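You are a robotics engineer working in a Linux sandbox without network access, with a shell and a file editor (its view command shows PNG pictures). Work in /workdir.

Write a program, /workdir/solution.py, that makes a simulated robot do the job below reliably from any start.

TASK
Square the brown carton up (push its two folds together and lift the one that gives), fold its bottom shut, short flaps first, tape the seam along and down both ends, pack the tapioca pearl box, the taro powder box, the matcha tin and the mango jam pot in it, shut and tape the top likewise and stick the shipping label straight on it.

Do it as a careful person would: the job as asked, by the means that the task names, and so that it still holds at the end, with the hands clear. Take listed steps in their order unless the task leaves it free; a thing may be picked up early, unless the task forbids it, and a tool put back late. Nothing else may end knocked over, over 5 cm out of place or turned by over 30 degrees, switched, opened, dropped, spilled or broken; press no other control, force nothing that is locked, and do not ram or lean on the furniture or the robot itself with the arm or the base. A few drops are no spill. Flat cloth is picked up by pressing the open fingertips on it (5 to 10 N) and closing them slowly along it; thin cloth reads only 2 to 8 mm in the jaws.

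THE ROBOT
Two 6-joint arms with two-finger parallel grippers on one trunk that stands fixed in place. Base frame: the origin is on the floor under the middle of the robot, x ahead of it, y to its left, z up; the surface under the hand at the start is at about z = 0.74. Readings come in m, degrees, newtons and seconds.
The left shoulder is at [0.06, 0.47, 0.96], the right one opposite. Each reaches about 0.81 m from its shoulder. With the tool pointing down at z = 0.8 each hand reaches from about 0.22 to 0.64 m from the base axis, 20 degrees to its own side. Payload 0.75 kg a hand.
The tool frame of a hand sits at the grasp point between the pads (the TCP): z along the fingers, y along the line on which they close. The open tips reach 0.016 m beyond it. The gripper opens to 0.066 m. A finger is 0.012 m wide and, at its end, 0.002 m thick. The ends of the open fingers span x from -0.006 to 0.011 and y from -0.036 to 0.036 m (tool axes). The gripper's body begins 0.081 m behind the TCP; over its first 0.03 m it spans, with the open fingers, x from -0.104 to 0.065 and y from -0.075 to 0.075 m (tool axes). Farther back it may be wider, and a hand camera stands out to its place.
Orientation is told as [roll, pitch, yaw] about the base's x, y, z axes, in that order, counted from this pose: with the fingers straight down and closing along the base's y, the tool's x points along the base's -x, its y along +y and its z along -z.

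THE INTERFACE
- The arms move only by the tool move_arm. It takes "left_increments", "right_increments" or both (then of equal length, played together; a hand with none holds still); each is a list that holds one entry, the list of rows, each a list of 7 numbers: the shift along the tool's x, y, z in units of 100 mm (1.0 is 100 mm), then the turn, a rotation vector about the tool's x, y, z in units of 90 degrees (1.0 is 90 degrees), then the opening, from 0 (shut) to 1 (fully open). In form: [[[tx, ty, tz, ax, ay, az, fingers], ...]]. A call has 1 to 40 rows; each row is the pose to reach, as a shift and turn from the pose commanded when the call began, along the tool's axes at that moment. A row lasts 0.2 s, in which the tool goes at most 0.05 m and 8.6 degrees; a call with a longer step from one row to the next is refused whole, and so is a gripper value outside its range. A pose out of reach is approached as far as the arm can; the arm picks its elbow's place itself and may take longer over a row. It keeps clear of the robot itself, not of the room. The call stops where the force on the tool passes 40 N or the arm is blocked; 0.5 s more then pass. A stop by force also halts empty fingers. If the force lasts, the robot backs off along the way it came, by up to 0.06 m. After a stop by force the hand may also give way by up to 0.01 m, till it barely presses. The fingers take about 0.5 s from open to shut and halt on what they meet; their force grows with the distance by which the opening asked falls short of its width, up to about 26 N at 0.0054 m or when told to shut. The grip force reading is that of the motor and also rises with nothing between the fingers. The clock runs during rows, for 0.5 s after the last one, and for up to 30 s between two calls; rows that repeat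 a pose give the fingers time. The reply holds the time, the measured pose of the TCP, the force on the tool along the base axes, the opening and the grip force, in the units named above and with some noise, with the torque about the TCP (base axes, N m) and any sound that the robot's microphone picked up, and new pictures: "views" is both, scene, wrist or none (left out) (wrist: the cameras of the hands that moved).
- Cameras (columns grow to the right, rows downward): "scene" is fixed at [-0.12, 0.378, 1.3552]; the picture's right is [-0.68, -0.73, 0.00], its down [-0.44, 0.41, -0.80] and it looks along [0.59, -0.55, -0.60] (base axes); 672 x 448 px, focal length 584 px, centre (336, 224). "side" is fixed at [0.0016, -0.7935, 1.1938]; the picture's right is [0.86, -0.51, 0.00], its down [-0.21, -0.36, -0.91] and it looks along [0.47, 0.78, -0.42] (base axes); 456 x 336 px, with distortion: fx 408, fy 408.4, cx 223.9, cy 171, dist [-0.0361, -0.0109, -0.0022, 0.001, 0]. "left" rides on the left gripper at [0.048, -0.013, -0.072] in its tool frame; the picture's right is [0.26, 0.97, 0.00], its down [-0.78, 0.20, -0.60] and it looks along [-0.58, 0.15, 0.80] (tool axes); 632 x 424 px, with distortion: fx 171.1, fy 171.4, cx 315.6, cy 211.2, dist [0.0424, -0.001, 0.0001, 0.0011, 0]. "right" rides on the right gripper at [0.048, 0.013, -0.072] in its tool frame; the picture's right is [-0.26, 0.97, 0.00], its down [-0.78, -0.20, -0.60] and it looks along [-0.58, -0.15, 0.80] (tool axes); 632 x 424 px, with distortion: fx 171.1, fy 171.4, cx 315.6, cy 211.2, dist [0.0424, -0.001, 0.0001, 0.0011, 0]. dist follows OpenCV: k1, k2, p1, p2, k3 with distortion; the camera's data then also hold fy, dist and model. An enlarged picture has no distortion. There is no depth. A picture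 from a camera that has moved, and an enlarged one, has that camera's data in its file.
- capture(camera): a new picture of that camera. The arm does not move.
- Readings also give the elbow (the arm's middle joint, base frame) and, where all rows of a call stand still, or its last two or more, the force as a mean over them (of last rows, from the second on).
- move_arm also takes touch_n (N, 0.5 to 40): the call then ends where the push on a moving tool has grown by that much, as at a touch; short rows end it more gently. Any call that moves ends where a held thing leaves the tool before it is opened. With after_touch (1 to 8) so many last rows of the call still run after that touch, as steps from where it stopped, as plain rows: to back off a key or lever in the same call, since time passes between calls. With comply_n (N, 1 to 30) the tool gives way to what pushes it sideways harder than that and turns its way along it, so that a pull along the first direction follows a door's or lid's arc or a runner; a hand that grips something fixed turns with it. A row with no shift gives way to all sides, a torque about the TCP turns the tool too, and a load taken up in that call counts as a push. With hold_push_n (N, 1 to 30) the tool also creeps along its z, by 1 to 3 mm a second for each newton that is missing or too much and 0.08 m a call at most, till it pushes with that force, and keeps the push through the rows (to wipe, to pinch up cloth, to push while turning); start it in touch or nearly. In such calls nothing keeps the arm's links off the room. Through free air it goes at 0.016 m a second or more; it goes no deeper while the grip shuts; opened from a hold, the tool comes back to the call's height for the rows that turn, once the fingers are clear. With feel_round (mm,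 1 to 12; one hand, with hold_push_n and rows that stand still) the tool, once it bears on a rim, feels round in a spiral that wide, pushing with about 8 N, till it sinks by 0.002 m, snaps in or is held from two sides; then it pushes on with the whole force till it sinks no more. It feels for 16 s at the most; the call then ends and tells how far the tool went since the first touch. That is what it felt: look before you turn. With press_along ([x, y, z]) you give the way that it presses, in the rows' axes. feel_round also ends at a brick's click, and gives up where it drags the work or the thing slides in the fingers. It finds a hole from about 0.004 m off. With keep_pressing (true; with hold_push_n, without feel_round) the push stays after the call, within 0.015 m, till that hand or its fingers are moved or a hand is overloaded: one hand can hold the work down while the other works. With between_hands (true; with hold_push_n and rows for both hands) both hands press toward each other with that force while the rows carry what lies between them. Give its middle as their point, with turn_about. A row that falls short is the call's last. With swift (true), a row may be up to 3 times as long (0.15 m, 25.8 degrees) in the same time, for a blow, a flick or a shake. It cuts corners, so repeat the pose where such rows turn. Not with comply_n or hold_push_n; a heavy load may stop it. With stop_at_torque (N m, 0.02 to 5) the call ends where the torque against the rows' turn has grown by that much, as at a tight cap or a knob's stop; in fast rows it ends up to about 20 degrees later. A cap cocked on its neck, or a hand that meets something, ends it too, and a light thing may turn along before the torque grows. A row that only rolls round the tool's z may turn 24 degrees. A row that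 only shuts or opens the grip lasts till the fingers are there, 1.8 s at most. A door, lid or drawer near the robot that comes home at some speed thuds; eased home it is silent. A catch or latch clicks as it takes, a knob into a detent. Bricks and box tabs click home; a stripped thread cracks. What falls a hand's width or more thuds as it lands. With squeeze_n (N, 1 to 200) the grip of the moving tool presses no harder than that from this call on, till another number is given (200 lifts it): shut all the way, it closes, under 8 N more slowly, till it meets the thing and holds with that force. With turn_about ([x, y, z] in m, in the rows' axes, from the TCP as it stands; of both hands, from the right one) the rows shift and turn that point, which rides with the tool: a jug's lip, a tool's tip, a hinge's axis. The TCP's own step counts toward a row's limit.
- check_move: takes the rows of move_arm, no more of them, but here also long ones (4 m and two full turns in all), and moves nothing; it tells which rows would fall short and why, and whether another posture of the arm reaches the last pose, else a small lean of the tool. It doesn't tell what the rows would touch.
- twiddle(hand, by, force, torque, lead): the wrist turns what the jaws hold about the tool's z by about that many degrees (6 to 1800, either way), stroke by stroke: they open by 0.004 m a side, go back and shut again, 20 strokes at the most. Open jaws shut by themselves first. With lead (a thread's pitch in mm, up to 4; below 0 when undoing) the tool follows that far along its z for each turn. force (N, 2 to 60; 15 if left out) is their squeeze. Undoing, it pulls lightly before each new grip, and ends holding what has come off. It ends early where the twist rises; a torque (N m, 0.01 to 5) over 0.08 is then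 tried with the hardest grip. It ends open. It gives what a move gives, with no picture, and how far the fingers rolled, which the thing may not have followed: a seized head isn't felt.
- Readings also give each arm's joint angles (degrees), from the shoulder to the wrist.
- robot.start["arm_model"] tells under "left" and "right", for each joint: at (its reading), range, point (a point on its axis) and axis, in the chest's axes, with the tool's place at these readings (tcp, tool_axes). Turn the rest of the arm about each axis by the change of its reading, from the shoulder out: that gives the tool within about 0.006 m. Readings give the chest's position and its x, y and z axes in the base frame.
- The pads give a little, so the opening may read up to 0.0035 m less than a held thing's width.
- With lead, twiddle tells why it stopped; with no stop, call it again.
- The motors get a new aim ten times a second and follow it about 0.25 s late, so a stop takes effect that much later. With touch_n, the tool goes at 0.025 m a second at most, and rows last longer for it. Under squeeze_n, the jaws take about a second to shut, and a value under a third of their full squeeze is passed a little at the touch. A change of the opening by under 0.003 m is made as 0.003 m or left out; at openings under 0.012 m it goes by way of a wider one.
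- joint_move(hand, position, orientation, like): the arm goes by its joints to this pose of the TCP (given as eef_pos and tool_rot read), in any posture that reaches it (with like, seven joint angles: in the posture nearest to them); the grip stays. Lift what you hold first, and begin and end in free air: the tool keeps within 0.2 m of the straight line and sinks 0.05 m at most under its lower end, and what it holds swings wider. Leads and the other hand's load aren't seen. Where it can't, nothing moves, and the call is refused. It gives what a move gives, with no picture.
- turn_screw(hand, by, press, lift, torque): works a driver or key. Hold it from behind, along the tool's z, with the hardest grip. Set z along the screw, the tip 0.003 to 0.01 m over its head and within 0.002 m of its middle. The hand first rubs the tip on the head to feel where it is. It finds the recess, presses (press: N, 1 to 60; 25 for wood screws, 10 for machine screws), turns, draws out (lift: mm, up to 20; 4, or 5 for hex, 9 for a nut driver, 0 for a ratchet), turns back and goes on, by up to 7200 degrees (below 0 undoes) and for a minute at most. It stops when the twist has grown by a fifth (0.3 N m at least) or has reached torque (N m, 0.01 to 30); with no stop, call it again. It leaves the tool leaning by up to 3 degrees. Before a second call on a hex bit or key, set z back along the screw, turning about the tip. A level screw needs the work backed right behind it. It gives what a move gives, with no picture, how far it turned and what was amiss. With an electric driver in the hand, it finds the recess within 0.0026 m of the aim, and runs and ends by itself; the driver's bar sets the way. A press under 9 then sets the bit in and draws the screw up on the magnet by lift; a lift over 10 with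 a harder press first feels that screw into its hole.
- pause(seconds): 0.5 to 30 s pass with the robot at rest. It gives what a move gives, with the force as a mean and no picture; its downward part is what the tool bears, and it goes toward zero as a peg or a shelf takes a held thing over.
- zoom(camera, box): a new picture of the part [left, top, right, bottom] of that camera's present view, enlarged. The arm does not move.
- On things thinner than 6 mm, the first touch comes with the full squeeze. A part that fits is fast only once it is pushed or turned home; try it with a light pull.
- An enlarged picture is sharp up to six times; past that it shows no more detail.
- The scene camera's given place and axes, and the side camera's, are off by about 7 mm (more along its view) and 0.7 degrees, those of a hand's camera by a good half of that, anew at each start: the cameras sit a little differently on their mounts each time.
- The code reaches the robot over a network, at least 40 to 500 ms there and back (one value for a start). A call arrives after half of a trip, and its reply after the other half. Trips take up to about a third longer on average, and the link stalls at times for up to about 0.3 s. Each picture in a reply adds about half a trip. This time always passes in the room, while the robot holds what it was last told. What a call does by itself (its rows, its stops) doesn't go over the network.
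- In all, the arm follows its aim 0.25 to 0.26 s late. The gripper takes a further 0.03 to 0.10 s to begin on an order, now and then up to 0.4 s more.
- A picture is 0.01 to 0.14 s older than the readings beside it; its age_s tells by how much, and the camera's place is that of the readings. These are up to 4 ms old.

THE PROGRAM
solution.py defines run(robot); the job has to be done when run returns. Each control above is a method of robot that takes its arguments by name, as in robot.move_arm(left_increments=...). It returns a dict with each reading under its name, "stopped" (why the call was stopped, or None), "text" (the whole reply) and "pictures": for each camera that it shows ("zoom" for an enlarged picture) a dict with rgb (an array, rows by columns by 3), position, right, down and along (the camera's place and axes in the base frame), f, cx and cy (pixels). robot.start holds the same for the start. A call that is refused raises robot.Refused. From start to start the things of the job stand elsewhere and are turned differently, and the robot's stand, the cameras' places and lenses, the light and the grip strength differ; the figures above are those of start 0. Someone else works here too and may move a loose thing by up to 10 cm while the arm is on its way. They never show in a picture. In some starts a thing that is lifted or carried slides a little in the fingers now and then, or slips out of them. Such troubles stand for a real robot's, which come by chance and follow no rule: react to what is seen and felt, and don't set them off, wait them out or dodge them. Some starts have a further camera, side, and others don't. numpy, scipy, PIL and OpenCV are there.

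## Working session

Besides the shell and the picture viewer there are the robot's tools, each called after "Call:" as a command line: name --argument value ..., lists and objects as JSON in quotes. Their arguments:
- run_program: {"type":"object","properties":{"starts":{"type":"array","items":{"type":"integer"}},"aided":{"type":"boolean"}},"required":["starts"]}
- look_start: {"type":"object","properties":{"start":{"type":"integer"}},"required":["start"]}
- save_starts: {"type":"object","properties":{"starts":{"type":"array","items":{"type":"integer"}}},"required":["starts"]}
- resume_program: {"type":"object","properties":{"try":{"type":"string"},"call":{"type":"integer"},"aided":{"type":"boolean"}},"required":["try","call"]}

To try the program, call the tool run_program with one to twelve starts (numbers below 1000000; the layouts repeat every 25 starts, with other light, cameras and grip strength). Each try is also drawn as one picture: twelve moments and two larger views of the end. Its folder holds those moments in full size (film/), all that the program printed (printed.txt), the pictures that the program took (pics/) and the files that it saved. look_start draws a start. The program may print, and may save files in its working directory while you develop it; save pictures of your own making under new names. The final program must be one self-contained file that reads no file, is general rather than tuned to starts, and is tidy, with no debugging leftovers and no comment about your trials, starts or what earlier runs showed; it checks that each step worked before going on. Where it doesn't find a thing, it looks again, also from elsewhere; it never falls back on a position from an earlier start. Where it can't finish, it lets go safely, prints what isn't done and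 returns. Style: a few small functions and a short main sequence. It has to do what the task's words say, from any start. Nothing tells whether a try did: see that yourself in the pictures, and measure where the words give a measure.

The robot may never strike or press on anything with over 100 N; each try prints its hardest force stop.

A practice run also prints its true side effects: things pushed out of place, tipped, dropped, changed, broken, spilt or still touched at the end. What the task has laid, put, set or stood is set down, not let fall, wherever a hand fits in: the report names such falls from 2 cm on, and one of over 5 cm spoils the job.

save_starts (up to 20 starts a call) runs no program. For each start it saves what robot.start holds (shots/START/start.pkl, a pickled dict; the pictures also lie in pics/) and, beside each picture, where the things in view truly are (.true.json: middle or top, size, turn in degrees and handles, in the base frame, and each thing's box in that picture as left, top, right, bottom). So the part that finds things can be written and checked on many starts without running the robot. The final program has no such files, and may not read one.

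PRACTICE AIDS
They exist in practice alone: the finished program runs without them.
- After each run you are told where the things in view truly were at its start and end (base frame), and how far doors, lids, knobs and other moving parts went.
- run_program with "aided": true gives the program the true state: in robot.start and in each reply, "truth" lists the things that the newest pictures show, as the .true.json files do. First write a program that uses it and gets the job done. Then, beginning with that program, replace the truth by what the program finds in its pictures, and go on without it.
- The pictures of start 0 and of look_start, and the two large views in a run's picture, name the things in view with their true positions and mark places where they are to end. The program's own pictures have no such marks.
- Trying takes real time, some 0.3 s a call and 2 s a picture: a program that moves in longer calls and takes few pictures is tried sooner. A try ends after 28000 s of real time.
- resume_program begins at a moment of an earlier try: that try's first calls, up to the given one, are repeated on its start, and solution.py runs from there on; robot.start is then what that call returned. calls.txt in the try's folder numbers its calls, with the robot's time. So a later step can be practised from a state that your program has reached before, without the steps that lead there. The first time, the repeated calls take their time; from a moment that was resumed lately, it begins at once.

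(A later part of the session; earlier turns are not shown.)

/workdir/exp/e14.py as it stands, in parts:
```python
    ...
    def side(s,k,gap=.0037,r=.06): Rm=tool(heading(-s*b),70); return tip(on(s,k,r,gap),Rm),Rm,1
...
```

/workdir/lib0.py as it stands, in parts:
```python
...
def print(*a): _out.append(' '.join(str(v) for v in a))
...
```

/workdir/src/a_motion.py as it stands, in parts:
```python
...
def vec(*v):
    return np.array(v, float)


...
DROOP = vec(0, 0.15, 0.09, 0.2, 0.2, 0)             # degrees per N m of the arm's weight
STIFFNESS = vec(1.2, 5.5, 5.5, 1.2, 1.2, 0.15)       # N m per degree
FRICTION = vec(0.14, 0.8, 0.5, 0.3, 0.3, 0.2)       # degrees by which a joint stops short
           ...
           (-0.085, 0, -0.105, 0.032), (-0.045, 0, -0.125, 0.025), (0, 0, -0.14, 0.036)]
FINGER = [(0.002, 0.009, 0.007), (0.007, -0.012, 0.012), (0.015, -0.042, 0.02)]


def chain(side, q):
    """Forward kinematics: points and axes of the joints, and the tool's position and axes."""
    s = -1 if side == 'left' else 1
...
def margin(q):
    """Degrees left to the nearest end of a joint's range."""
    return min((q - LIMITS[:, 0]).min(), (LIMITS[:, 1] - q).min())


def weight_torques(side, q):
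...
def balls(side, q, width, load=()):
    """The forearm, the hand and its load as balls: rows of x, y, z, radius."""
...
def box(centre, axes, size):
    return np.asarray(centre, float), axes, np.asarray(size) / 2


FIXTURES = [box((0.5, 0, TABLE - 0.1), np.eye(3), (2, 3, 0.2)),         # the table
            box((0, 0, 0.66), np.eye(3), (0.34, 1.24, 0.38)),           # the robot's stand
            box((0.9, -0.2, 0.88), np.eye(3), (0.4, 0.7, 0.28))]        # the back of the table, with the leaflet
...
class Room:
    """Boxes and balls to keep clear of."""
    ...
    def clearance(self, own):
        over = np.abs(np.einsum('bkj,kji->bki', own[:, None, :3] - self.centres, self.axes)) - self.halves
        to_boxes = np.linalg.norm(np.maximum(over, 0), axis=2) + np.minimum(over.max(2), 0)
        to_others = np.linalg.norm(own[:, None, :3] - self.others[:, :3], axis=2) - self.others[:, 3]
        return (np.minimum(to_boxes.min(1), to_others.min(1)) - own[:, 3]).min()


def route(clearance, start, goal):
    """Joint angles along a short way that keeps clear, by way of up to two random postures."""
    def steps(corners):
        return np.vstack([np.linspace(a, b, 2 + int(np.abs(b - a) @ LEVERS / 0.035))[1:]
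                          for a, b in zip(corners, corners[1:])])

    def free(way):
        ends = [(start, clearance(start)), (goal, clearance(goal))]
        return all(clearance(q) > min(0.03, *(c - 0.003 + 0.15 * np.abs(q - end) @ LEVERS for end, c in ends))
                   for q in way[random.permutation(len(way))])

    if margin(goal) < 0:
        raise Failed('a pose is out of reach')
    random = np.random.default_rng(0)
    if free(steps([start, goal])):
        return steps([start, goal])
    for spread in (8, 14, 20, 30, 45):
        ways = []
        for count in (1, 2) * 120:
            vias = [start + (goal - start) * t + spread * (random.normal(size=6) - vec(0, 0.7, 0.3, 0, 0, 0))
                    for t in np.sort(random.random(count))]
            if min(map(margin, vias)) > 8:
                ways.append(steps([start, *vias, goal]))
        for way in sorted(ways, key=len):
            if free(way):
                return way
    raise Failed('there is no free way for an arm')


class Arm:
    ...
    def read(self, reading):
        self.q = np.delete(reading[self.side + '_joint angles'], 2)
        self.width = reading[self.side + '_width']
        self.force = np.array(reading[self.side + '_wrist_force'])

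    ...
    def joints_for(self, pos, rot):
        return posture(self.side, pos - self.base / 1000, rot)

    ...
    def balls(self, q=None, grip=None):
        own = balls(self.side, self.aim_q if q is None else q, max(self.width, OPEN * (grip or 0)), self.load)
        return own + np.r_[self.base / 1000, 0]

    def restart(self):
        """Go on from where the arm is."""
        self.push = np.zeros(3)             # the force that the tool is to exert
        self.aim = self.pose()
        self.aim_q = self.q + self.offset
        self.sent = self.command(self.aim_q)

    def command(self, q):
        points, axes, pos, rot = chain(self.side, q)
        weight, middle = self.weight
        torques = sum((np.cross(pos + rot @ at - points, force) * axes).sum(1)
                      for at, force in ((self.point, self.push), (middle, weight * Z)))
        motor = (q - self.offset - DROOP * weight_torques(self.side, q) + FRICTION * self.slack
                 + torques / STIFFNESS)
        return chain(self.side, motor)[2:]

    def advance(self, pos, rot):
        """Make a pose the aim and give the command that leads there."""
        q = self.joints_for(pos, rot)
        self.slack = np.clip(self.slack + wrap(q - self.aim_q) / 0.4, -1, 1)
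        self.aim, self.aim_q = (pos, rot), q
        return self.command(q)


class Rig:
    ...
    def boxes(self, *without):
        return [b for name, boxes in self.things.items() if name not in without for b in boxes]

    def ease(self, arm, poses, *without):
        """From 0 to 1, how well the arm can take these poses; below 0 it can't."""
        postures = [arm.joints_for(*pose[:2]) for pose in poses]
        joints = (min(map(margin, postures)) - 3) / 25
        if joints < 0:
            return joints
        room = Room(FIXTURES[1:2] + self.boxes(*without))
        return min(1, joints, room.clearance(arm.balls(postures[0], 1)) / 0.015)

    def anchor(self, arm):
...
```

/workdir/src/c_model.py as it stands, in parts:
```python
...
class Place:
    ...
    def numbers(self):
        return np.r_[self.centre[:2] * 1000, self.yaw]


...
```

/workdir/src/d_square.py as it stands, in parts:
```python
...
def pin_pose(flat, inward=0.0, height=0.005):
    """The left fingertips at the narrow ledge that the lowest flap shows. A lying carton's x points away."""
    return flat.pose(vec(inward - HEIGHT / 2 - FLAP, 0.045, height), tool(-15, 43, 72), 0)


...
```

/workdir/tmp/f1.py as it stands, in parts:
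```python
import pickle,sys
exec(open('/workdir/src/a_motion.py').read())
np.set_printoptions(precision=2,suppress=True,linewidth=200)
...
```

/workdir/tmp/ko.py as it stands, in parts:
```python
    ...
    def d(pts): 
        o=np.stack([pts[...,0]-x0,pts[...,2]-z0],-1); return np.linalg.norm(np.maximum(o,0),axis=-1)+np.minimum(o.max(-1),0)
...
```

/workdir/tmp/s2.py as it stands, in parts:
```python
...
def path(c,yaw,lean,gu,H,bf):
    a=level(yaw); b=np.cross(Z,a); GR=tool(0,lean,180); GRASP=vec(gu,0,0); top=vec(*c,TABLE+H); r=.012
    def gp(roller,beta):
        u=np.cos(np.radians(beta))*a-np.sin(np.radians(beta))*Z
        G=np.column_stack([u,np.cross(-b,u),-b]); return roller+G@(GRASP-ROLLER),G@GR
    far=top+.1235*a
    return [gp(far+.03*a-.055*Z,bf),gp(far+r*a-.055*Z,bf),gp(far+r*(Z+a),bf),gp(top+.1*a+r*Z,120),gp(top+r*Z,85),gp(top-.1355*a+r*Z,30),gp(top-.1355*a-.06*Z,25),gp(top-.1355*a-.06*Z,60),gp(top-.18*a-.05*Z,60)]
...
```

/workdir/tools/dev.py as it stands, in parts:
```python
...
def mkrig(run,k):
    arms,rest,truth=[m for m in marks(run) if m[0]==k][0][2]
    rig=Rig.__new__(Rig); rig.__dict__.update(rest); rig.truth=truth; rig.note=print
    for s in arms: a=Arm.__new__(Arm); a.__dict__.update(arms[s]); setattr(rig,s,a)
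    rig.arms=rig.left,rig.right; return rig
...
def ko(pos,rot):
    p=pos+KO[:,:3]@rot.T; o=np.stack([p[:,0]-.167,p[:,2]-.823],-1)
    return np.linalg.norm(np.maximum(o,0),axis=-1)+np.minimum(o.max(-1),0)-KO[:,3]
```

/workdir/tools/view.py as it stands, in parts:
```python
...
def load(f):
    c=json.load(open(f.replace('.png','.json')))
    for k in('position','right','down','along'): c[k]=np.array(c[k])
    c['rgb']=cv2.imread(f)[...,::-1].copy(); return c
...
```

```bash
cd /workdir && cat src/h_label.py src/i_main.py src/z_dev.py; cat tools/mk.sh tools/res.sh tools/out.sh tools/brief.sh; cat tools/dev.py
```

```text
# ---------------------------------------------------------------- the label

LABEL = 0.114, 0.076
LABEL_HEIGHT = 0.075
LABEL_PLACE = vec(-0.02, 0.041, 0)     # on the left long flap, beside the seam
LABEL_END = vec(0.009 - LABEL[0] / 2, 0, 0)


def take_label(rig, label):
    """Pinch the end that stands out over the feeder and draw the label off."""
    arm, rot = rig.left, tool(0, 72, 90)
    rig.travel(arm, *label.pose(LABEL_END + vec(-0.045, 0, 0.015), rot, 0.45))
    rig.move({arm: [label.pose(LABEL_END + 0.002 * Z, rot)]}, step=0.008)
    rig.go(arm, grip=0)
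    rig.move({arm: [label.pose(LABEL_END + vec(-back, 0, up), rot) for back, up in
                    ((0.02, 0.012), (0.07, 0.04), (0.1, 0.13))]}, step=0.012)
    arm.load = [(0, y, z, 0.045) for y, z in ((0, 0.04), (0.03, 0.085), (-0.03, 0.085))]


def lay_label(rig, top):
    """The far end, which droops, lands first. The right hand holds the label down while the left lets go."""
    left, right, rot = rig.left, rig.right, tool(0, 66, 90)

    def pinch(*offset, grip=None):
        return top.pose(LABEL_PLACE + LABEL_END + offset, rot, grip)

    def press(along, across, height, grip=0):
        return top.pose(LABEL_PLACE + vec(along, across, height), tool(90, 20), grip)

    rig.travel(left, *pinch(0.02, 0, 0.1))
    rig.move({left: [pinch(0.022, 0, 0.065), pinch(0.009, 0, 0.045), pinch(0.002, 0, 0.022), pinch(0, 0, 0.005)]},
             step=0.006)
    left.load = []
    rig.travel(right, *press(0.02, 0, 0.05))
    rig.move({right: [press(0.02, 0, 0.001)]}, step=0.008)
    right.push = -7 * Z
    rig.go(right)
    rig.move({left: [pinch(0, 0, 0.008, grip=0.15)]})
    rig.move({left: [pinch(-0.03, 0, 0.01), pinch(-0.06, 0, 0.06)]}, step=0.006)
    rig.travel(left, vec(0.3, 0.2, 1.0), tool(-60, 20))
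    dabs = [press(along, across, height, 0.85) for across in (0.02, -0.02) for along in (0.021, 0.007, -0.007, -0.021)
            for height in (0.025, 0, -0.001, 0, 0.025)]
    rig.move({right: [press(0.02, 0, 0.025)] + dabs}, step=0.012)
    right.push = 0 * Z
    rig.go(right, right.aim[0] + 0.1 * Z)


# ---------------------------------------------------------------- the job

def back_off(rig):
    """Put back what is in a hand, open the fingers and lift the hands clear."""
    for arm in rig.arms:
        arm.push = 0 * Z
    for arm in rig.arms:
        with suppress(Failed, rig.robot.Refused):
            if arm.source and arm.width > 0.015:
                put(rig, arm, *arm.source, way=[0.1 * Z])
        arm.unload()
        pos, rot = arm.pose()
        clear = pos + 0.06 * unit(Z - rot[:, 2])
        for goal in (pos, clear, vec(*clear[:2], max(clear[2], 0.97))):
            with suppress(Failed, rig.robot.Refused):
                rig.go(arm, goal, grip=min(1, arm.width / OPEN + 0.2) if goal is pos else None, step=0.015)


def attempt(rig, step, *arguments):
    for tries_left in (2, 1, 0):
        try:
            return step(rig, *arguments)
        except (Failed, rig.robot.Refused) as trouble:
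            rig.note('RETRY', trouble)
            back_off(rig)
            if not tries_left:
                raise
            if rig.spare is not None:
                look_round(rig)


def make_room(rig):
    """Move the tape gun and the goods out of the way, and choose where to open the carton."""
    if 'home of the gun' not in rig.places or not rig.places['tape gun'].near(GUN_REST, 0.025, 12):
        slide_gun(rig, GUN_REST)
    flat, goal = rig.places['carton'], opening_place(rig)
    swept = [box(place.at(0, -0.085, 0), place.axes, (0.285, 0.42, 0.2))
             for place in (flat.toward(goal, t) for t in (0.4, 0.7, 1))]
    clear_way(rig, swept + [box(goal.at(0, 0.1, 0), goal.axes, (0.285, 0.09, 0.2)),
                            box((0.35, -0.25, TABLE), np.eye(3), (0.4, 0.51, 0.2))])
    rig.places['opening'] = goal
    rig.note('goal', goal.numbers())


def open_carton(rig):
    flat = drag_flat(rig, rig.places['opening'])
    push_folds(rig, flat)


def stand_sleeve(rig):
    model = carton_model('lying', rig.places['carton'], 55)
    lying = find_carton(rig, model, rig.arms)
    angle = model.numbers[3] + 10
    corner = WORK.at(*(0.06 * X - slant(angle))) + ROOMY
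    stand_up(rig, lying, upper_edge(angle), HEIGHT + 2 * FLAP, Place(corner, WORK.yaw - 90))
    rig.places['carton'] = Place(WORK.centre + ROOMY, WORK.yaw)


def square_up(rig):
    angle = 62
    for _ in range(3):
        model = carton_model('on its flaps', rig.places['carton'], angle)
        place = find_carton(rig, model, rig.arms)
        if abs(model.numbers[3] - 90) < 5:
            return
        overbend(rig, rim_of(place, 'on its flaps'), model.numbers[3])
        rig.places['carton'], angle = WORK, 90
    raise Failed('the carton does not stay square')


def centre(rig, stance, top, goal=WORK):
    """Bring the open carton to its place. Gives its rim."""
    for _ in range(3):
        place = find_carton(rig, carton_model(stance, rig.places['carton'], top=top), rig.arms)
        if place.near(goal, 0.012, 3):
            break
        slide(rig, rim_of(place, stance), rim_of(goal, stance))
        rig.places['carton'] = goal
    return rim_of(place, stance)


def fold_short(rig, stance):
    fold_short_flaps(rig, centre(rig, stance, STRAIGHT), 128 if stance == 'upright' else 138)


def fold_long(rig, stance):
    fold_long_flaps(rig, centre(rig, stance, SHORT_FOLDED))


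def tape(rig, stance, rest):
    place = find_carton(rig, carton_model(stance, rig.places['carton'], top=SHUT), [rig.right])
    counts = tape_seam(rig, rim_of(place, stance).shifted(0, 0, CARD), take_gun(rig))
    rig.note('rips', counts)
    rig.left.push = 0 * Z
    rig.go(rig.left, rig.left.aim[0] + 0.06 * Z)
    put_gun_down(rig, rig.places[rest] if rest else GUN_REST)


def lay_on_end(rig):
    place = find_carton(rig, carton_model('on its flaps', rig.places['carton'], top=SHUT), rig.arms)
    rig.places['carton'] = tip_over(rig, rim_of(place, 'on its flaps').shifted(0, 0, CARD))


def stand_carton(rig):
    lying = find_carton(rig, carton_model('on its end', rig.places['carton']), rig.arms)
    stand_up(rig, lying, vec(-0.129, 0, 0.2452), 0.1825, PACK.shifted(0.1217, 0, 0))
    rig.places['carton'] = PACK


def pack_goods(rig):
    centre(rig, 'upright', STRAIGHT, PACK)
    for name in GOODS:
        if name not in rig.packed:
            attempt(rig, pack, name)


def stick_label(rig):
    place = find_carton(rig, carton_model('upright', rig.places['carton'], top=SHUT), rig.arms)
    label = locate(rig, 'label', [look(rig, rig.left)])
    take_label(rig, label.shifted(0, 0, LABEL_HEIGHT))
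    lay_label(rig, rim_of(place, 'upright').shifted(0, 0, CARD))
    park(rig, *rig.arms)


STEPS = [(survey,), (make_room,), (open_carton,), (stand_sleeve,), (square_up,),
         (fold_short, 'on its flaps'), (fold_long, 'on its flaps'), (tape, 'on its flaps', None),
         (lay_on_end,), (stand_carton,), (pack_goods,),
         (fold_short, 'upright'), (fold_long, 'upright'), (tape, 'upright', 'home of the gun'), (stick_label,)]


# ---- DEV
import pickle, traceback, os, time, copy
np.set_printoptions(precision=3, suppress=True, linewidth=200)
LOG=[]; _out=[]; TRUTH={}; MARKS=[]; FINDS=[]
def log(*a): _out.append(' '.join(str(v) for v in a))
_call=Rig.call
def _note(r):
    for t in r.get('truth') or []: TRUTH[t['name'].replace('brown carton ','')]=t
def _devcall(self,name,**k):
    self.n+=1
    try: r=_call(self,name,**k)
    except self.robot.Refused as e: log(f'[{self.n}] REFUSED',name,str(e)[:150]); raise
    _note(r)
    LOG.append(dict(n=self.n,name=name,args=k,reply={a:b for a,b in r.items() if a!='pictures'},arms={a.side:dict(a.__dict__) for a in self.arms}))
    if r.get('stopped'): log(f'[{self.n}] STOP',r['stopped'][:110],'<',' '.join(f.name for f in traceback.extract_stack()[-6:-1]))
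    for l in r['text'].split('\n'):
        if ':' not in l or any(w in l for w in('sound','heard','short','held','left the')):
            if name not in('zoom','capture') and l!=r.get('stopped') and set(l[7:].split(', '))!={'rip'}: log(f'[{self.n}] TEXT',l[:160])
    return r
Rig.call=_devcall
Rig.note=lambda s,*a:log(f'[{s.n}]',*(f'{v.numbers.round(1)} share {v.share:.2f}' if isinstance(v,Model) else v for v in a))
def show(rig,tag,*arms):
    for a in arms:
        p,R=a.pose()
        log(f'[{rig.n}] {tag} {a.side[0]}',np.round(p,3),'err',np.round((p-a.aim[0])*1e3).astype(int),np.round(np.degrees(rotvec(R@a.aim[1].T)),1),'F',a.force,'w',a.width,'q',np.round(a.q).astype(int))
def flaps():
    return ' '.join(''.join(w[0] for w in k.split())+f"={t['now']:.0f}" for k,t in sorted(TRUTH.items()) if 'now' in t and min(abs(t['now']),abs(t['now']-90))>2.5 and k not in('left wall','back wall'))
def angles(tag=""): log('   ',tag,flaps(),'| C',TRUTH['brown carton']['centre'],TRUTH['brown carton']['yaw'],TRUTH['brown carton']['tilt'])
def snap(rig,cam='scene'): return rig.call('capture',camera=cam)
def truth_of(name):
    T=TRUTH
    if name=='carton':
        f=vec(*T['brown carton']['centre'])
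        if f[2]<.75: return vec(*f[:2]*1e3,T['brown carton']['yaw']+90)
        c=(f+vec(*T['back wall']['centre']))/2; return vec(*c[:2]*1e3,T['brown carton']['yaw'])
    if name=='tape gun': t=T['red tape gun']; return vec(*(vec(*t['handles'][0])+.0054*level(t['yaw']))[:2]*1e3,t['yaw'])
    if name=='label': t=T['shipping label']; return vec(*vec(*t['centre'][:2])*1e3,t['yaw']+90)
    t=T[name]; return vec(*vec(*t['centre'][:2])*1e3,t['yaw'] if 'box' in name else 0)
_find=find
def find(rig,name,model,yaws,views,arms):
    n0=model.numbers.copy(); t0=time.process_time(); k0=rig.n
    try: return _find(rig,name,model,yaws,views,arms)
    finally:
        try: e=model.numbers[:3]-truth_of(name); e[2]=wrap(e[2],180); e=e.round(1)
        except Exception: e=''
        log(f'[{rig.n}] {name[:6]}',*model.numbers[:4].round().astype(int),'sh %.2f'%model.share,'e',*(np.round(e).astype(int) if len(e) else ''),flaps() if name=='carton' else '','TOUR' if rig.n>k0 else '')
def mark(rig,k):
    MARKS.append((k,rig.n,copy.deepcopy(({a.side:a.__dict__ for a in rig.arms},{key:v for key,v in rig.__dict__.items() if key not in('robot','left','right','arms','move')},TRUTH))))
def resume(rig,run,k):
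    marks=pickle.load(open(f'/workdir/runs/{run}/marks.pkl','rb')); MARKS.extend(m for m in marks if m[0]<k)
    _,n,(arms,rest,truth)=[m for m in marks if m[0]==k][0]
    for a in rig.arms: a.__dict__.update(arms[a.side])
    rig.__dict__.update(rest); TRUTH.update(truth)
def steps(rig,first=0,last=99):
    for k,(step,*args) in enumerate(STEPS):
        if first<=k<=last:
            mark(rig,k); log(f'== {k} {step.__name__} at call {rig.n}'); (step(rig) if step is pack_goods else attempt(rig,step,*args))
    mark(rig,last+1); log(f'== end at call {rig.n}')
def run(robot):
    import sys,types
    m=sys.modules['devplace']=types.ModuleType('devplace'); m.Place=Place; Place.__module__='devplace'
    rig=Rig(robot); rig.n=0; _note(robot.start)
    try: main(rig)
    except Exception as e: log('FAIL',repr(e),' > '.join(f'{f.name}:{f.lineno}' for f in traceback.extract_tb(e.__traceback__)[3:]))
    finally:
        open('out.txt','w').write('\n'.join(_out)+'\n'); pickle.dump(LOG,open('log.pkl','wb')); pickle.dump(MARKS,open('marks.pkl','wb'))
def zoomat(rig,cam,P,half,pic=None):
    pic=pic or snap(rig,cam)['pictures'][cam]
    H,W=pic['rgb'].shape[:2]; u,v=project(pic,P); hv=half*H/W
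    l=np.clip(u-half,0,W-2*half); t=np.clip(v-hv,0,H-2*hv)
    rig.call('zoom',camera=cam,box=[int(x) for x in(l,t,l+2*half,t+2*hv)]); return pic
def watch(rig,cam='scene'):
    move=rig.move
    def m(paths,**k):
        r=move(paths,**k); snap(rig,cam)
        log(f'[{rig.n}]',sys._getframe(1).f_code.co_name[:12],truth_of('carton').round(),flaps(),'|',*(f"{a.side[0]}{np.round((a.pose()[0]-a.aim[0])*1e3).astype(int)}" for a in paths)); return r
    rig.move=m
import sys
#!/bin/bash
cd /workdir; cat src/[a-y]_*.py src/z_dev.py "$@" > solution.py; python3 -m py_compile solution.py
#!/bin/bash
# res.sh RUN K [LAST]: build a solution that resumes at step K; prints the call number
cd /workdir; echo "def main(rig): resume(rig,'$1',$2); steps(rig,$2,${3:-99})" > exp/res.py; tools/mk.sh exp/res.py
python3 - <<E
import pickle,sys,types
m=sys.modules['devplace']=types.ModuleType('devplace'); m.Place=type('Place',(),{})
print('call',[n for k,n,_ in pickle.load(open('runs/$1/marks.pkl','rb')) if k==$2])
E
#!/bin/bash
# out.sh [N]: out.txt of the last N runs
cd /workdir; for d in $(ls -dt runs/*/ | head -${1:-1} | sort); do echo "#### $d"; cut -c1-${2:-170} $d/out.txt; done
#!/bin/bash
# brief.sh N [TAIL]: the unusual lines and the last lines of the last N runs
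cd /workdir; for d in $(ls -dt runs/*/ | head -${1:-1} | sort -t_ -k1,1 -k2.6n); do echo "#### $d $(grep '^==' $d/out.txt | awk '{printf "%s@%s ",$2,$NF}')"; n=$(wc -l < $d/out.txt); awk -v n=$n -v t=${2:-3} '!/^==/ && (NR>n-t || /STOP|TEXT|REFUSED|FAIL|RETRY|rips|NOTE/)' $d/out.txt | cut -c1-200; done
import sys,glob,pickle,json
src=''.join(open(f).read() for f in sorted(glob.glob('/workdir/src/[a-y]_*.py')))
exec(compile(src,'src','exec'))
np.set_printoptions(precision=3, suppress=True, linewidth=200)
def getlog(run): return pickle.load(open(f'/workdir/runs/{run}/log.pkl','rb'))
def loadpic(f):
    c=json.load(open(f.replace('.png','.json')))
    for k in('position','right','down','along'): c[k]=np.array(c[k])
    c['rgb']=cv2.imread(f)[...,::-1].copy(); return c
import types
_m=sys.modules['devplace']=types.ModuleType('devplace'); _m.Place=Place
def marks(run): return pickle.load(open(f'/workdir/runs/{run}/marks.pkl','rb'))
def mkrig(run,k):
    arms,rest,truth=[m for m in marks(run) if m[0]==k][0][2]
    rig=Rig.__new__(Rig); rig.__dict__.update(rest); rig.truth=truth; rig.note=print
    for s in arms: a=Arm.__new__(Arm); a.__dict__.update(arms[s]); setattr(rig,s,a)
    rig.arms=rig.left,rig.right; return rig
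KO=np.array([(-.005,0,-.161,.051),(-.099,0,-.11,.031),(0,.027,-.019,.044),(0,-.027,-.019,.044),(0,.032,-.079,.057),(0,-.032,-.079,.057)])
def ko(pos,rot):
    p=pos+KO[:,:3]@rot.T; o=np.stack([p[:,0]-.167,p[:,2]-.823],-1)
    return np.linalg.norm(np.maximum(o,0),axis=-1)+np.minimum(o.max(-1),0)-KO[:,3]
```

```bash
cd /workdir && cat tmp/ko.py; cat exp/k2.py; cat tmp/g3.py; cat tmp/lf.py; python3 - <<'E'
import pickle,collections,re
c=pickle.load(open('runs/097_start2/checks.pkl','rb'))
cnt=collections.Counter(re.sub(r'[-\d.]+','#',t[3])[:230] for t in c)
for k,v in cnt.most_common(8): print(v,k)
E
```

```text
exec(open('/workdir/tools/dev.py').read())
import re
R=pickle.load(open('runs/087_start5/checks.pkl','rb'))
R=[r for r in R if 'every row' in r[-1] or "robot's body" in r[-1]]
bad=np.array(['body' in r[-1] for r in R]); c=np.array([r[5] for r in R]); kind=np.array([r[0] for r in R])
for k in range(4):
    m=kind==k
    print(k,'ok c',np.percentile(c[m&~bad],[0,10,50]).round(3),'bad c',np.percentile(c[m&bad],[50,90,100]).round(3),m.sum(),(m&bad).sum())
P=np.array([r[2] for r in R]); Rm=np.array([r[3] for r in R])
W=np.array([chain(r[1],r[4])[0][2:4] for r in R])
def cl(p,verbose=False):
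    x0,z0=p[:2]; out=[]
    def d(pts): 
        o=np.stack([pts[...,0]-x0,pts[...,2]-z0],-1); return np.linalg.norm(np.maximum(o,0),axis=-1)+np.minimum(o.max(-1),0)
    for b in p[2:].reshape(-1,4):
        for s in(1,-1): out.append(d(P+Rm@vec(b[0],s*b[1],b[2]))-b[3])
    return np.min(out,0)
from scipy.optimize import minimize
best=None; rng=np.random.default_rng(0)
for t in range(30):
    p0=np.r_[.17,.85,np.array([[0,.0,-.09,.04],[-.06,0,-.11,.03],[.04,0,-.08,.02],[0,.05,-.09,.03]]).ravel()]+rng.normal(size=18)*.012
    f=lambda p:np.logaddexp(0,np.where(bad,1,-1)*cl(p)/.002).sum()+((p-p0)**2).sum()*200
    r=minimize(f,p0,method='Powell',options=dict(maxiter=15))
    e=((cl(r.x)<0)!=bad).sum()
    if best is None or (e,r.fun)<best[:2]: best=(e,r.fun,r.x); print(e,round(r.fun,1),r.x[:2],r.x[2:].reshape(-1,4).round(3).tolist())
def main(rig):
    R=[]; rng=np.random.default_rng(1); arm=rig.left
    rig.travel(arm,vec(.3,.12,.97),tool(-90,10,0),1)
    def inc(p,r):
        pos,rot=arm.sent; return [*(rot.T@(p-pos)*10).tolist(),*(rotvec(rot.T@r)*2/np.pi).tolist(),1.0]
    while len(R)<700:
        sw=rng.choice([0,15,-15,25,-25]); le=rng.choice([0,15,30,45]); ro=rng.choice([0,180]); az=rng.uniform(-150,30)
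        p=vec(rng.uniform(.19,.3),rng.uniform(.05,.25),.77); r=turn(Z,az)@turn(X,sw)@tool(0,le,ro)
        q=posture('left',p,r)
        if margin(q)<8 or abs(q[5]-arm.q[5])>150: continue
        t=rig.robot.check_move(left_increments=[[inc(vec(.33,p[1],.95),r),inc(p+vec(.07,0,.0),r),inc(p,r)]])['text']
        R.append((p,r,q,t))
    pickle.dump(R,open('checks.pkl','wb'))
    log(R[0][-1]); log(R[1][-1]); log(sum('body' in r[-1] for r in R))
exec(open('/workdir/tools/dev.py').read())
import time
rig=mkrig('096_start17',10); c=carton_model('upright',PACK); rig.things['carton']=c.build(c.numbers)[0][0]
for name in GOODS:
    t=time.time(); spots=[(min(m,best_grip(rig,rig.right,name,pl,PACKING)[0]),pl) for m,pl in free_spots(rig,name,*HANDY)]
    plan=plan_carry(rig,name,spots); print(name,plan and (plan[0].side,plan[1],plan[2].numbers(),plan[3]),'%.1f s'%(time.time()-t))
low=[]
for s in range(25):
    T={t['name']:t for f in glob.glob(f'/workdir/shots/{s}/pics/*.true.json') for t in (lambda j:j['things'] if isinstance(j,dict) else j)(json.load(open(f)))}
    rig.things={}; rig.places={}
    for n in GOODS: rig.places[n]=Place((*T[n]['centre'][:2],TABLE),T[n]['yaw']); rig.things[n]=solid(n,rig.places[n])
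    t=T['shipping label']; rig.things['label']=solid('label',Place((*t['centre'][:2],TABLE),t['yaw']+90))
    for n in GOODS:
        e=max((*best_grip(rig,a,n,rig.places[n],st),a.side) for a in rig.arms for st in STYLES)
        if e[0]<.45: print(s,n,rig.places[n].numbers(),round(e[0],2),e[1:])
        del rig.things[n]
__name__='x'
exec(open('/workdir/tmp/pin2.py').read())
L=ARMS[1]; Rr=mkarm(marks('090_start1')[1][2][0]['right']); L.push=Rr.push=0*Z; L.width=.004; L.load=Rr.load=[]
def gap(a,b): return (np.linalg.norm(a[:,None,:3]-b[:,:3],axis=2)-a[:,None,3]-b[:,3]).min()
for x in(-.085,-.1):
 for lean in(35,45,55,65):
  for roll in(0,180):
    out=[]
    for stance in('on its flaps','upright'):
        rim=rim_of(WORK,stance); body=Room([box(rim.at(0,0,-.1),rim.axes,(.247,.177,.2))]); rf=Room([box(rim.at(0,-.087,.043),rim.axes,(.24,.004,.087))])
        P=[rim.pose(on_flap(1,a,CARD/2,.054)+x*X,turn(X,a)@tool(0,lean,roll)) for a in(0,30,60)]
        Q=[L.joints_for(*p[:2]) for p in P]; B=[L.balls(q) for q in Q]
        w=Rr.balls(Rr.joints_for(*rim.pose(vec(0,0,-.017),tool(90,12))[:2]),1)
        pr=[Rr.balls(Rr.joints_for(*rim.pose(on_flap(-1,a)+.02*X,tool(90,25))[:2]),1) for a in(0,45,90)]
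        out.append((round(min(map(margin,Q))),round(min(ko(*L.command(q)).min() for q in Q)*1e3),round(min(body.clearance(b[:7]) for b in B)*1e3),round(min(rf.clearance(b) for b in B)*1e3),round(min(gap(b,w) for b in B)*1e3),round(min(gap(B[2],p) for p in pr)*1e3)))
    print(x,lean,roll,out,Q[0].round(),Q[2].round())
print('margin, keepout, body, right flap, wedge, right push')
305 every row is in reach
133 left hand would fall short: row # (row #: the arm would meet the robot's body; short by # m and # degrees; no clear posture reaches the last pose from here; it does with the tool turned by [#, #, #] degrees about the base axes)
101 left hand would fall short: row # (row #: the arm would meet the robot's body; short by # m and # degrees; no clear posture reaches the last pose from here)
71 left hand would fall short: row #, # (row #: the arm would meet the robot's body; short by # m and # degrees; no clear posture reaches the last pose from here)
19 left hand would fall short: row #, # (row #: the arm would meet the robot's body; short by # m and # degrees; no clear posture reaches the last pose from here; it does with the tool turned by [#, #, #] degrees about the base axes)
15 left hand would fall short: row #, #, # (row #: joint # at its end (# is at the shoulder); short by # m and # degrees; no clear posture reaches the last pose from here; it does with the tool turned by [#, #, #] degrees about the b
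13 left hand would fall short: row #, #, # (row #: joint # at its end (# is at the shoulder); short by # m and # degrees; another posture of the arm reaches the last pose)
11 left hand would fall short: row #, # (row #: joint # at its end (# is at the shoulder); short by # m and # degrees; no clear posture reaches the last pose from here; it does with the tool turned by [#, #, #] degrees about the base
```

```bash
cd /workdir && cat > tmp/ko2.py <<'E'
exec(open('/workdir/tools/dev.py').read())
import re
A=pickle.load(open('runs/097_start2/checks.pkl','rb'))
A=[r for r in A if 'every row' in r[-1] or "robot's body" in r[-1]]
B=pickle.load(open('runs/087_start5/checks.pkl','rb'))
B=[r for r in B if 'every row' in r[-1] or "robot's body" in r[-1]]
def prep(R,ip,ir,iq,side):
    return np.array([r[ip] for r in R]),np.array([r[ir] for r in R]),np.array(['body' in r[-1] for r in R]),[ (side(r),r[iq]) for r in R]
DA=prep(A,0,1,2,lambda r:'left'); DB=prep(B,2,3,4,lambda r:r[1])
for name,(P,Rm,bad,Q) in (('A',DA),('B',DB)):
    c=np.array([ko(p,r).min() for p,r in zip(P,Rm)])
    own=np.array([Room(FIXTURES[1:2]).clearance(balls(s,q,.066 if name=='A' else 0)) for s,q in Q])
    for t,v in(('ko',c),('own',own)):
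        print(name,t,'ok',np.percentile(v[~bad],[0,2,10,50]).round(3),'bad',np.percentile(v[bad],[50,90,98,100]).round(3),(~bad).sum(),bad.sum())
P=np.vstack([DA[0],DB[0]]); Rm=np.vstack([DA[1],DB[1]]); bad=np.r_[DA[2],DB[2]]
def cl(p):
    x0,z0=p[:2]; out=[]
    def d(pts): 
        o=np.stack([pts[...,0]-x0,pts[...,2]-z0],-1); return np.linalg.norm(np.maximum(o,0),axis=-1)+np.minimum(o.max(-1),0)
    for b in p[2:].reshape(-1,4):
        for s in(1,-1): out.append(d(P+Rm@vec(b[0],s*b[1],b[2]))-b[3])
    return np.min(out,0)
from scipy.optimize import minimize
best=None; rng=np.random.default_rng(0)
for t in range(14):
    p0=np.r_[.17,.835,np.array([[0,.0,-.16,.05],[-.09,0,-.11,.03],[.04,0,-.08,.03],[0,.04,-.08,.045],[0,.027,-.02,.04]]).ravel()]+rng.normal(size=22)*.008
    f=lambda p:np.logaddexp(0,np.where(bad,1,-1)*cl(p)/.0015).sum()+((p-p0)**2).sum()*200
    r=minimize(f,p0,method='Powell',options=dict(maxiter=20))
    e=((cl(r.x)<0)!=bad).sum()
    if best is None or (e,r.fun)<best[:2]: best=(e,r.fun,r.x); print(e,round(r.fun,1),r.x[:2],r.x[2:].reshape(-1,4).round(3).tolist())
E
timeout 500 python3 tmp/ko2.py
```

```text
A ko ok [-0.013 -0.006  0.003  0.024] bad [-0.033 -0.009 -0.002  0.003] 305 324
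A own ok [-0.017 -0.011  0.003  0.027] bad [-0.035 -0.004  0.002  0.006] 305 324
B ko ok [-0.003 -0.001  0.002  0.014] bad [-0.013 -0.002  0.004  0.016] 114 199
B own ok [-0.022 -0.015 -0.007  0.012] bad [-0.019  0.002  0.011  0.02 ] 114 199
26 70.7 [0.166 0.827] [[-0.082, -0.002, -0.12, 0.044], [-0.076, 0.003, -0.237, 0.02], [0.011, -0.004, -0.096, 0.061], [-0.0, -0.041, -0.082, 0.049], [-0.0, 0.023, -0.023, 0.043]]
20 48.9 [0.163 0.826] [[0.001, -0.0, -0.171, 0.047], [-0.096, 0.009, -0.115, 0.033], [0.045, 0.008, -0.086, 0.032], [-0.001, 0.042, -0.081, 0.051], [0.001, 0.028, -0.018, 0.04]]
19 51.1 [0.159 0.824] [[-0.001, -0.0, -0.172, 0.049], [-0.098, 0.011, -0.115, 0.035], [0.045, -0.01, -0.086, 0.034], [-0.001, 0.041, -0.08, 0.056], [-0.0, -0.028, -0.017, 0.043]]
```

```bash
cd /workdir && python3 - <<'E'
import re
p='src/a_motion.py'; s=open(p).read()
s=s.replace('''FINGER = [(0.002, 0.009, 0.007), (0.007, -0.012, 0.012), (0.015, -0.042, 0.02)]
''','''FINGER = [(0.002, 0.009, 0.007), (0.007, -0.012, 0.012), (0.015, -0.042, 0.02)]
HULL = np.array([(0, 0, -0.171, 0.047), (-0.096, 0, -0.115, 0.037), (0.045, 0, -0.086, 0.036),
                 (0, 0.042, -0.081, 0.051), (0, -0.042, -0.081, 0.051), (0, 0.028, -0.018, 0.04),
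                 (0, -0.028, -0.018, 0.04)])        # the hand as the robot sees it when it keeps clear of its stand
''')
s=s.replace('''    def command(self, q):
        points, axes, pos, rot = chain(self.side, q)
        weight, middle = self.weight
        torques = sum((np.cross(pos + rot @ at - points, force) * axes).sum(1)
                      for at, force in ((self.point, self.push), (middle, weight * Z)))
        motor = (q - self.offset - DROOP * weight_torques(self.side, q) + FRICTION * self.slack
                 + torques / STIFFNESS)
        return chain(self.side, motor)[2:]
''','''    def command(self, q, push):
        points, axes, pos, rot = chain(self.side, q)
        weight, middle = self.weight
        torques = sum((np.cross(pos + rot @ at - points, force) * axes).sum(1)
                      for at, force in ((self.point, push), (middle, weight * Z)))
        motor = (q - self.offset - DROOP * weight_torques(self.side, q) + FRICTION * self.slack
                 + torques / STIFFNESS)
        return chain(self.side, motor)[2:]

    def leeway(self, q, push=0 * Z):
        """How far the command stays from the zone that the robot keeps free round its stand."""
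        pos, rot = self.command(q, push)
        return GUARDED.clearance(np.column_stack([pos + HULL[:, :3] @ rot.T, HULL[:, 3]]))
''')
s=s.replace("self.sent = self.command(self.aim_q)","self.sent = self.command(self.aim_q, self.push)")
s=s.replace("        return self.command(q)\n","        return self.command(q, self.push)\n")
s=s.replace('''def route(clearance, start, goal):''','''GUARDED = Room([box((0, 0, 0.6), np.eye(3), (0.326, 1.3, 0.452))])


def route(clearance, start, goal):''')
s=s.replace('''        room = Room(FIXTURES[1:2] + self.boxes(*without))
        return min(1, joints, room.clearance(arm.balls(postures[0], 1)) / 0.015)
''','''        return min(1, joints, arm.leeway(postures[0]) / 0.02,
                   Room(FIXTURES[2:] + self.boxes(*without)).clearance(arm.balls(postures[0], 1)) / 0.015)
''')
open(p,'w').write(s)
E
cat > tmp/ko3.py <<'E'
exec(open('/workdir/tools/dev.py').read())
A=pickle.load(open('runs/097_start2/checks.pkl','rb')); B=pickle.load(open('runs/087_start5/checks.pkl','rb'))
for R,i in((A,0),(B,2)):
    R=[r for r in R if 'every row' in r[-1] or "robot's body" in r[-1]]; bad=np.array(['body' in r[-1] for r in R])
    v=np.array([GUARDED.clearance(np.column_stack([r[i]+HULL[:,:3]@r[i+1].T,HULL[:,3]])) for r in R])
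    print('ok',np.percentile(v[~bad],[0,2,10,50]).round(3),'bad',np.percentile(v[bad],[50,90,98,100]).round(3))
import os
for d in sorted(glob.glob('runs/09[0-6]_*')):
    run=os.path.basename(d)
    try: rig=mkrig(run,2)
    except Exception as e: continue
    L=rig.left; g=rig.places['opening']; L.slack=np.zeros(6)
    def lw(flat,inw,h,f): return round(1e3*L.leeway(L.joints_for(*pin_pose(flat,inw,h)[:2]),flat.axes@f))
    print(run,g.numbers(),'touch15',lw(g,-.013,.003,-15*Z),'touch8',lw(g,-.012,.001,-8*Z),'pin',lw(g,.007,.003,vec(3,0,-15)),'margin',round(margin(L.joints_for(*pin_pose(g)[:2])-L.offset)))
E
python3 tmp/ko3.py; grep -h "short" runs/096_start{5,8,0}/out.txt | cut -c1-200
```

```text
ok [-0.004 -0.001  0.005  0.025] bad [-0.03  -0.007 -0.001  0.003]
ok [-0.004 -0.002  0.002  0.013] bad [-0.017 -0.002  0.002  0.005]
090_start0 [ 460. -200.  -15.] touch15 21 touch8 24 pin 51 margin 11
090_start1 [ 460. -190.  -12.] touch15 24 touch8 27 pin 51 margin 11
090_start17 [ 460. -200.  -18.] touch15 39 touch8 42 pin 66 margin 13
090_start18 [ 460. -200.  -15.] touch15 28 touch8 30 pin 56 margin 11
090_start20 [ 460. -200.  -15.] touch15 29 touch8 32 pin 56 margin 11
090_start5 [ 450. -160.    3.] touch15 -19 touch8 -16 pin 15 margin 4
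090_start8 [ 460. -210.  -18.] touch15 13 touch8 19 pin 43 margin 10
094_start1 [ 460. -190.  -12.] touch15 24 touch8 27 pin 51 margin 11
095_start1 [ 460. -190.  -12.] touch15 24 touch8 27 pin 51 margin 11
096_start0 [ 450. -210.  -24.] touch15 27 touch8 33 pin 55 margin 15
096_start14 [ 450. -210.  -21.] touch15 28 touch8 31 pin 57 margin 14
096_start17 [ 450. -210.  -24.] touch15 40 touch8 45 pin 69 margin 15
096_start5 [ 435. -220.  -21.] touch15 1 touch8 8 pin 30 margin 13
096_start8 [ 450. -210.  -24.] touch15 8 touch8 15 pin 36 margin 14
[81] TEXT left hand out of reach, approached as far as the arm can: row 1 (row 1: the arm would meet the robot's body; short by 0.015 m and 2.0 degrees)
[83] TEXT left hand out of reach, approached as far as the arm can: row 1 (row 1: the arm would meet the robot's body; short by 0.007 m and 0.0 degrees)
[84] TEXT left hand out of reach, approached as far as the arm can: row 1 (row 1: the arm would meet the robot's body; short by 0.008 m and 0.0 degrees)
[147] TEXT left hand out of reach, approached as far as the arm can: row 1 (row 1: the arm would meet the robot's body; short by 0.011 m and 1.0 degrees)
== 5 fold_short at call 220
== 11 fold_short at call 518
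[96] TEXT left hand out of reach, approached as far as the arm can: row 1 (row 1: the arm would meet the robot's body; short by 0.009 m and 1.0 degrees)
== 5 fold_short at call 175
== 5 fold_short at call 152
== 11 fold_short at call 450
[514] TEXT left hand out of reach, approached as far as the arm can: row 1 (row 1: the arm would meet the robot's body; short by 0.035 m and 4.0 degrees)
```

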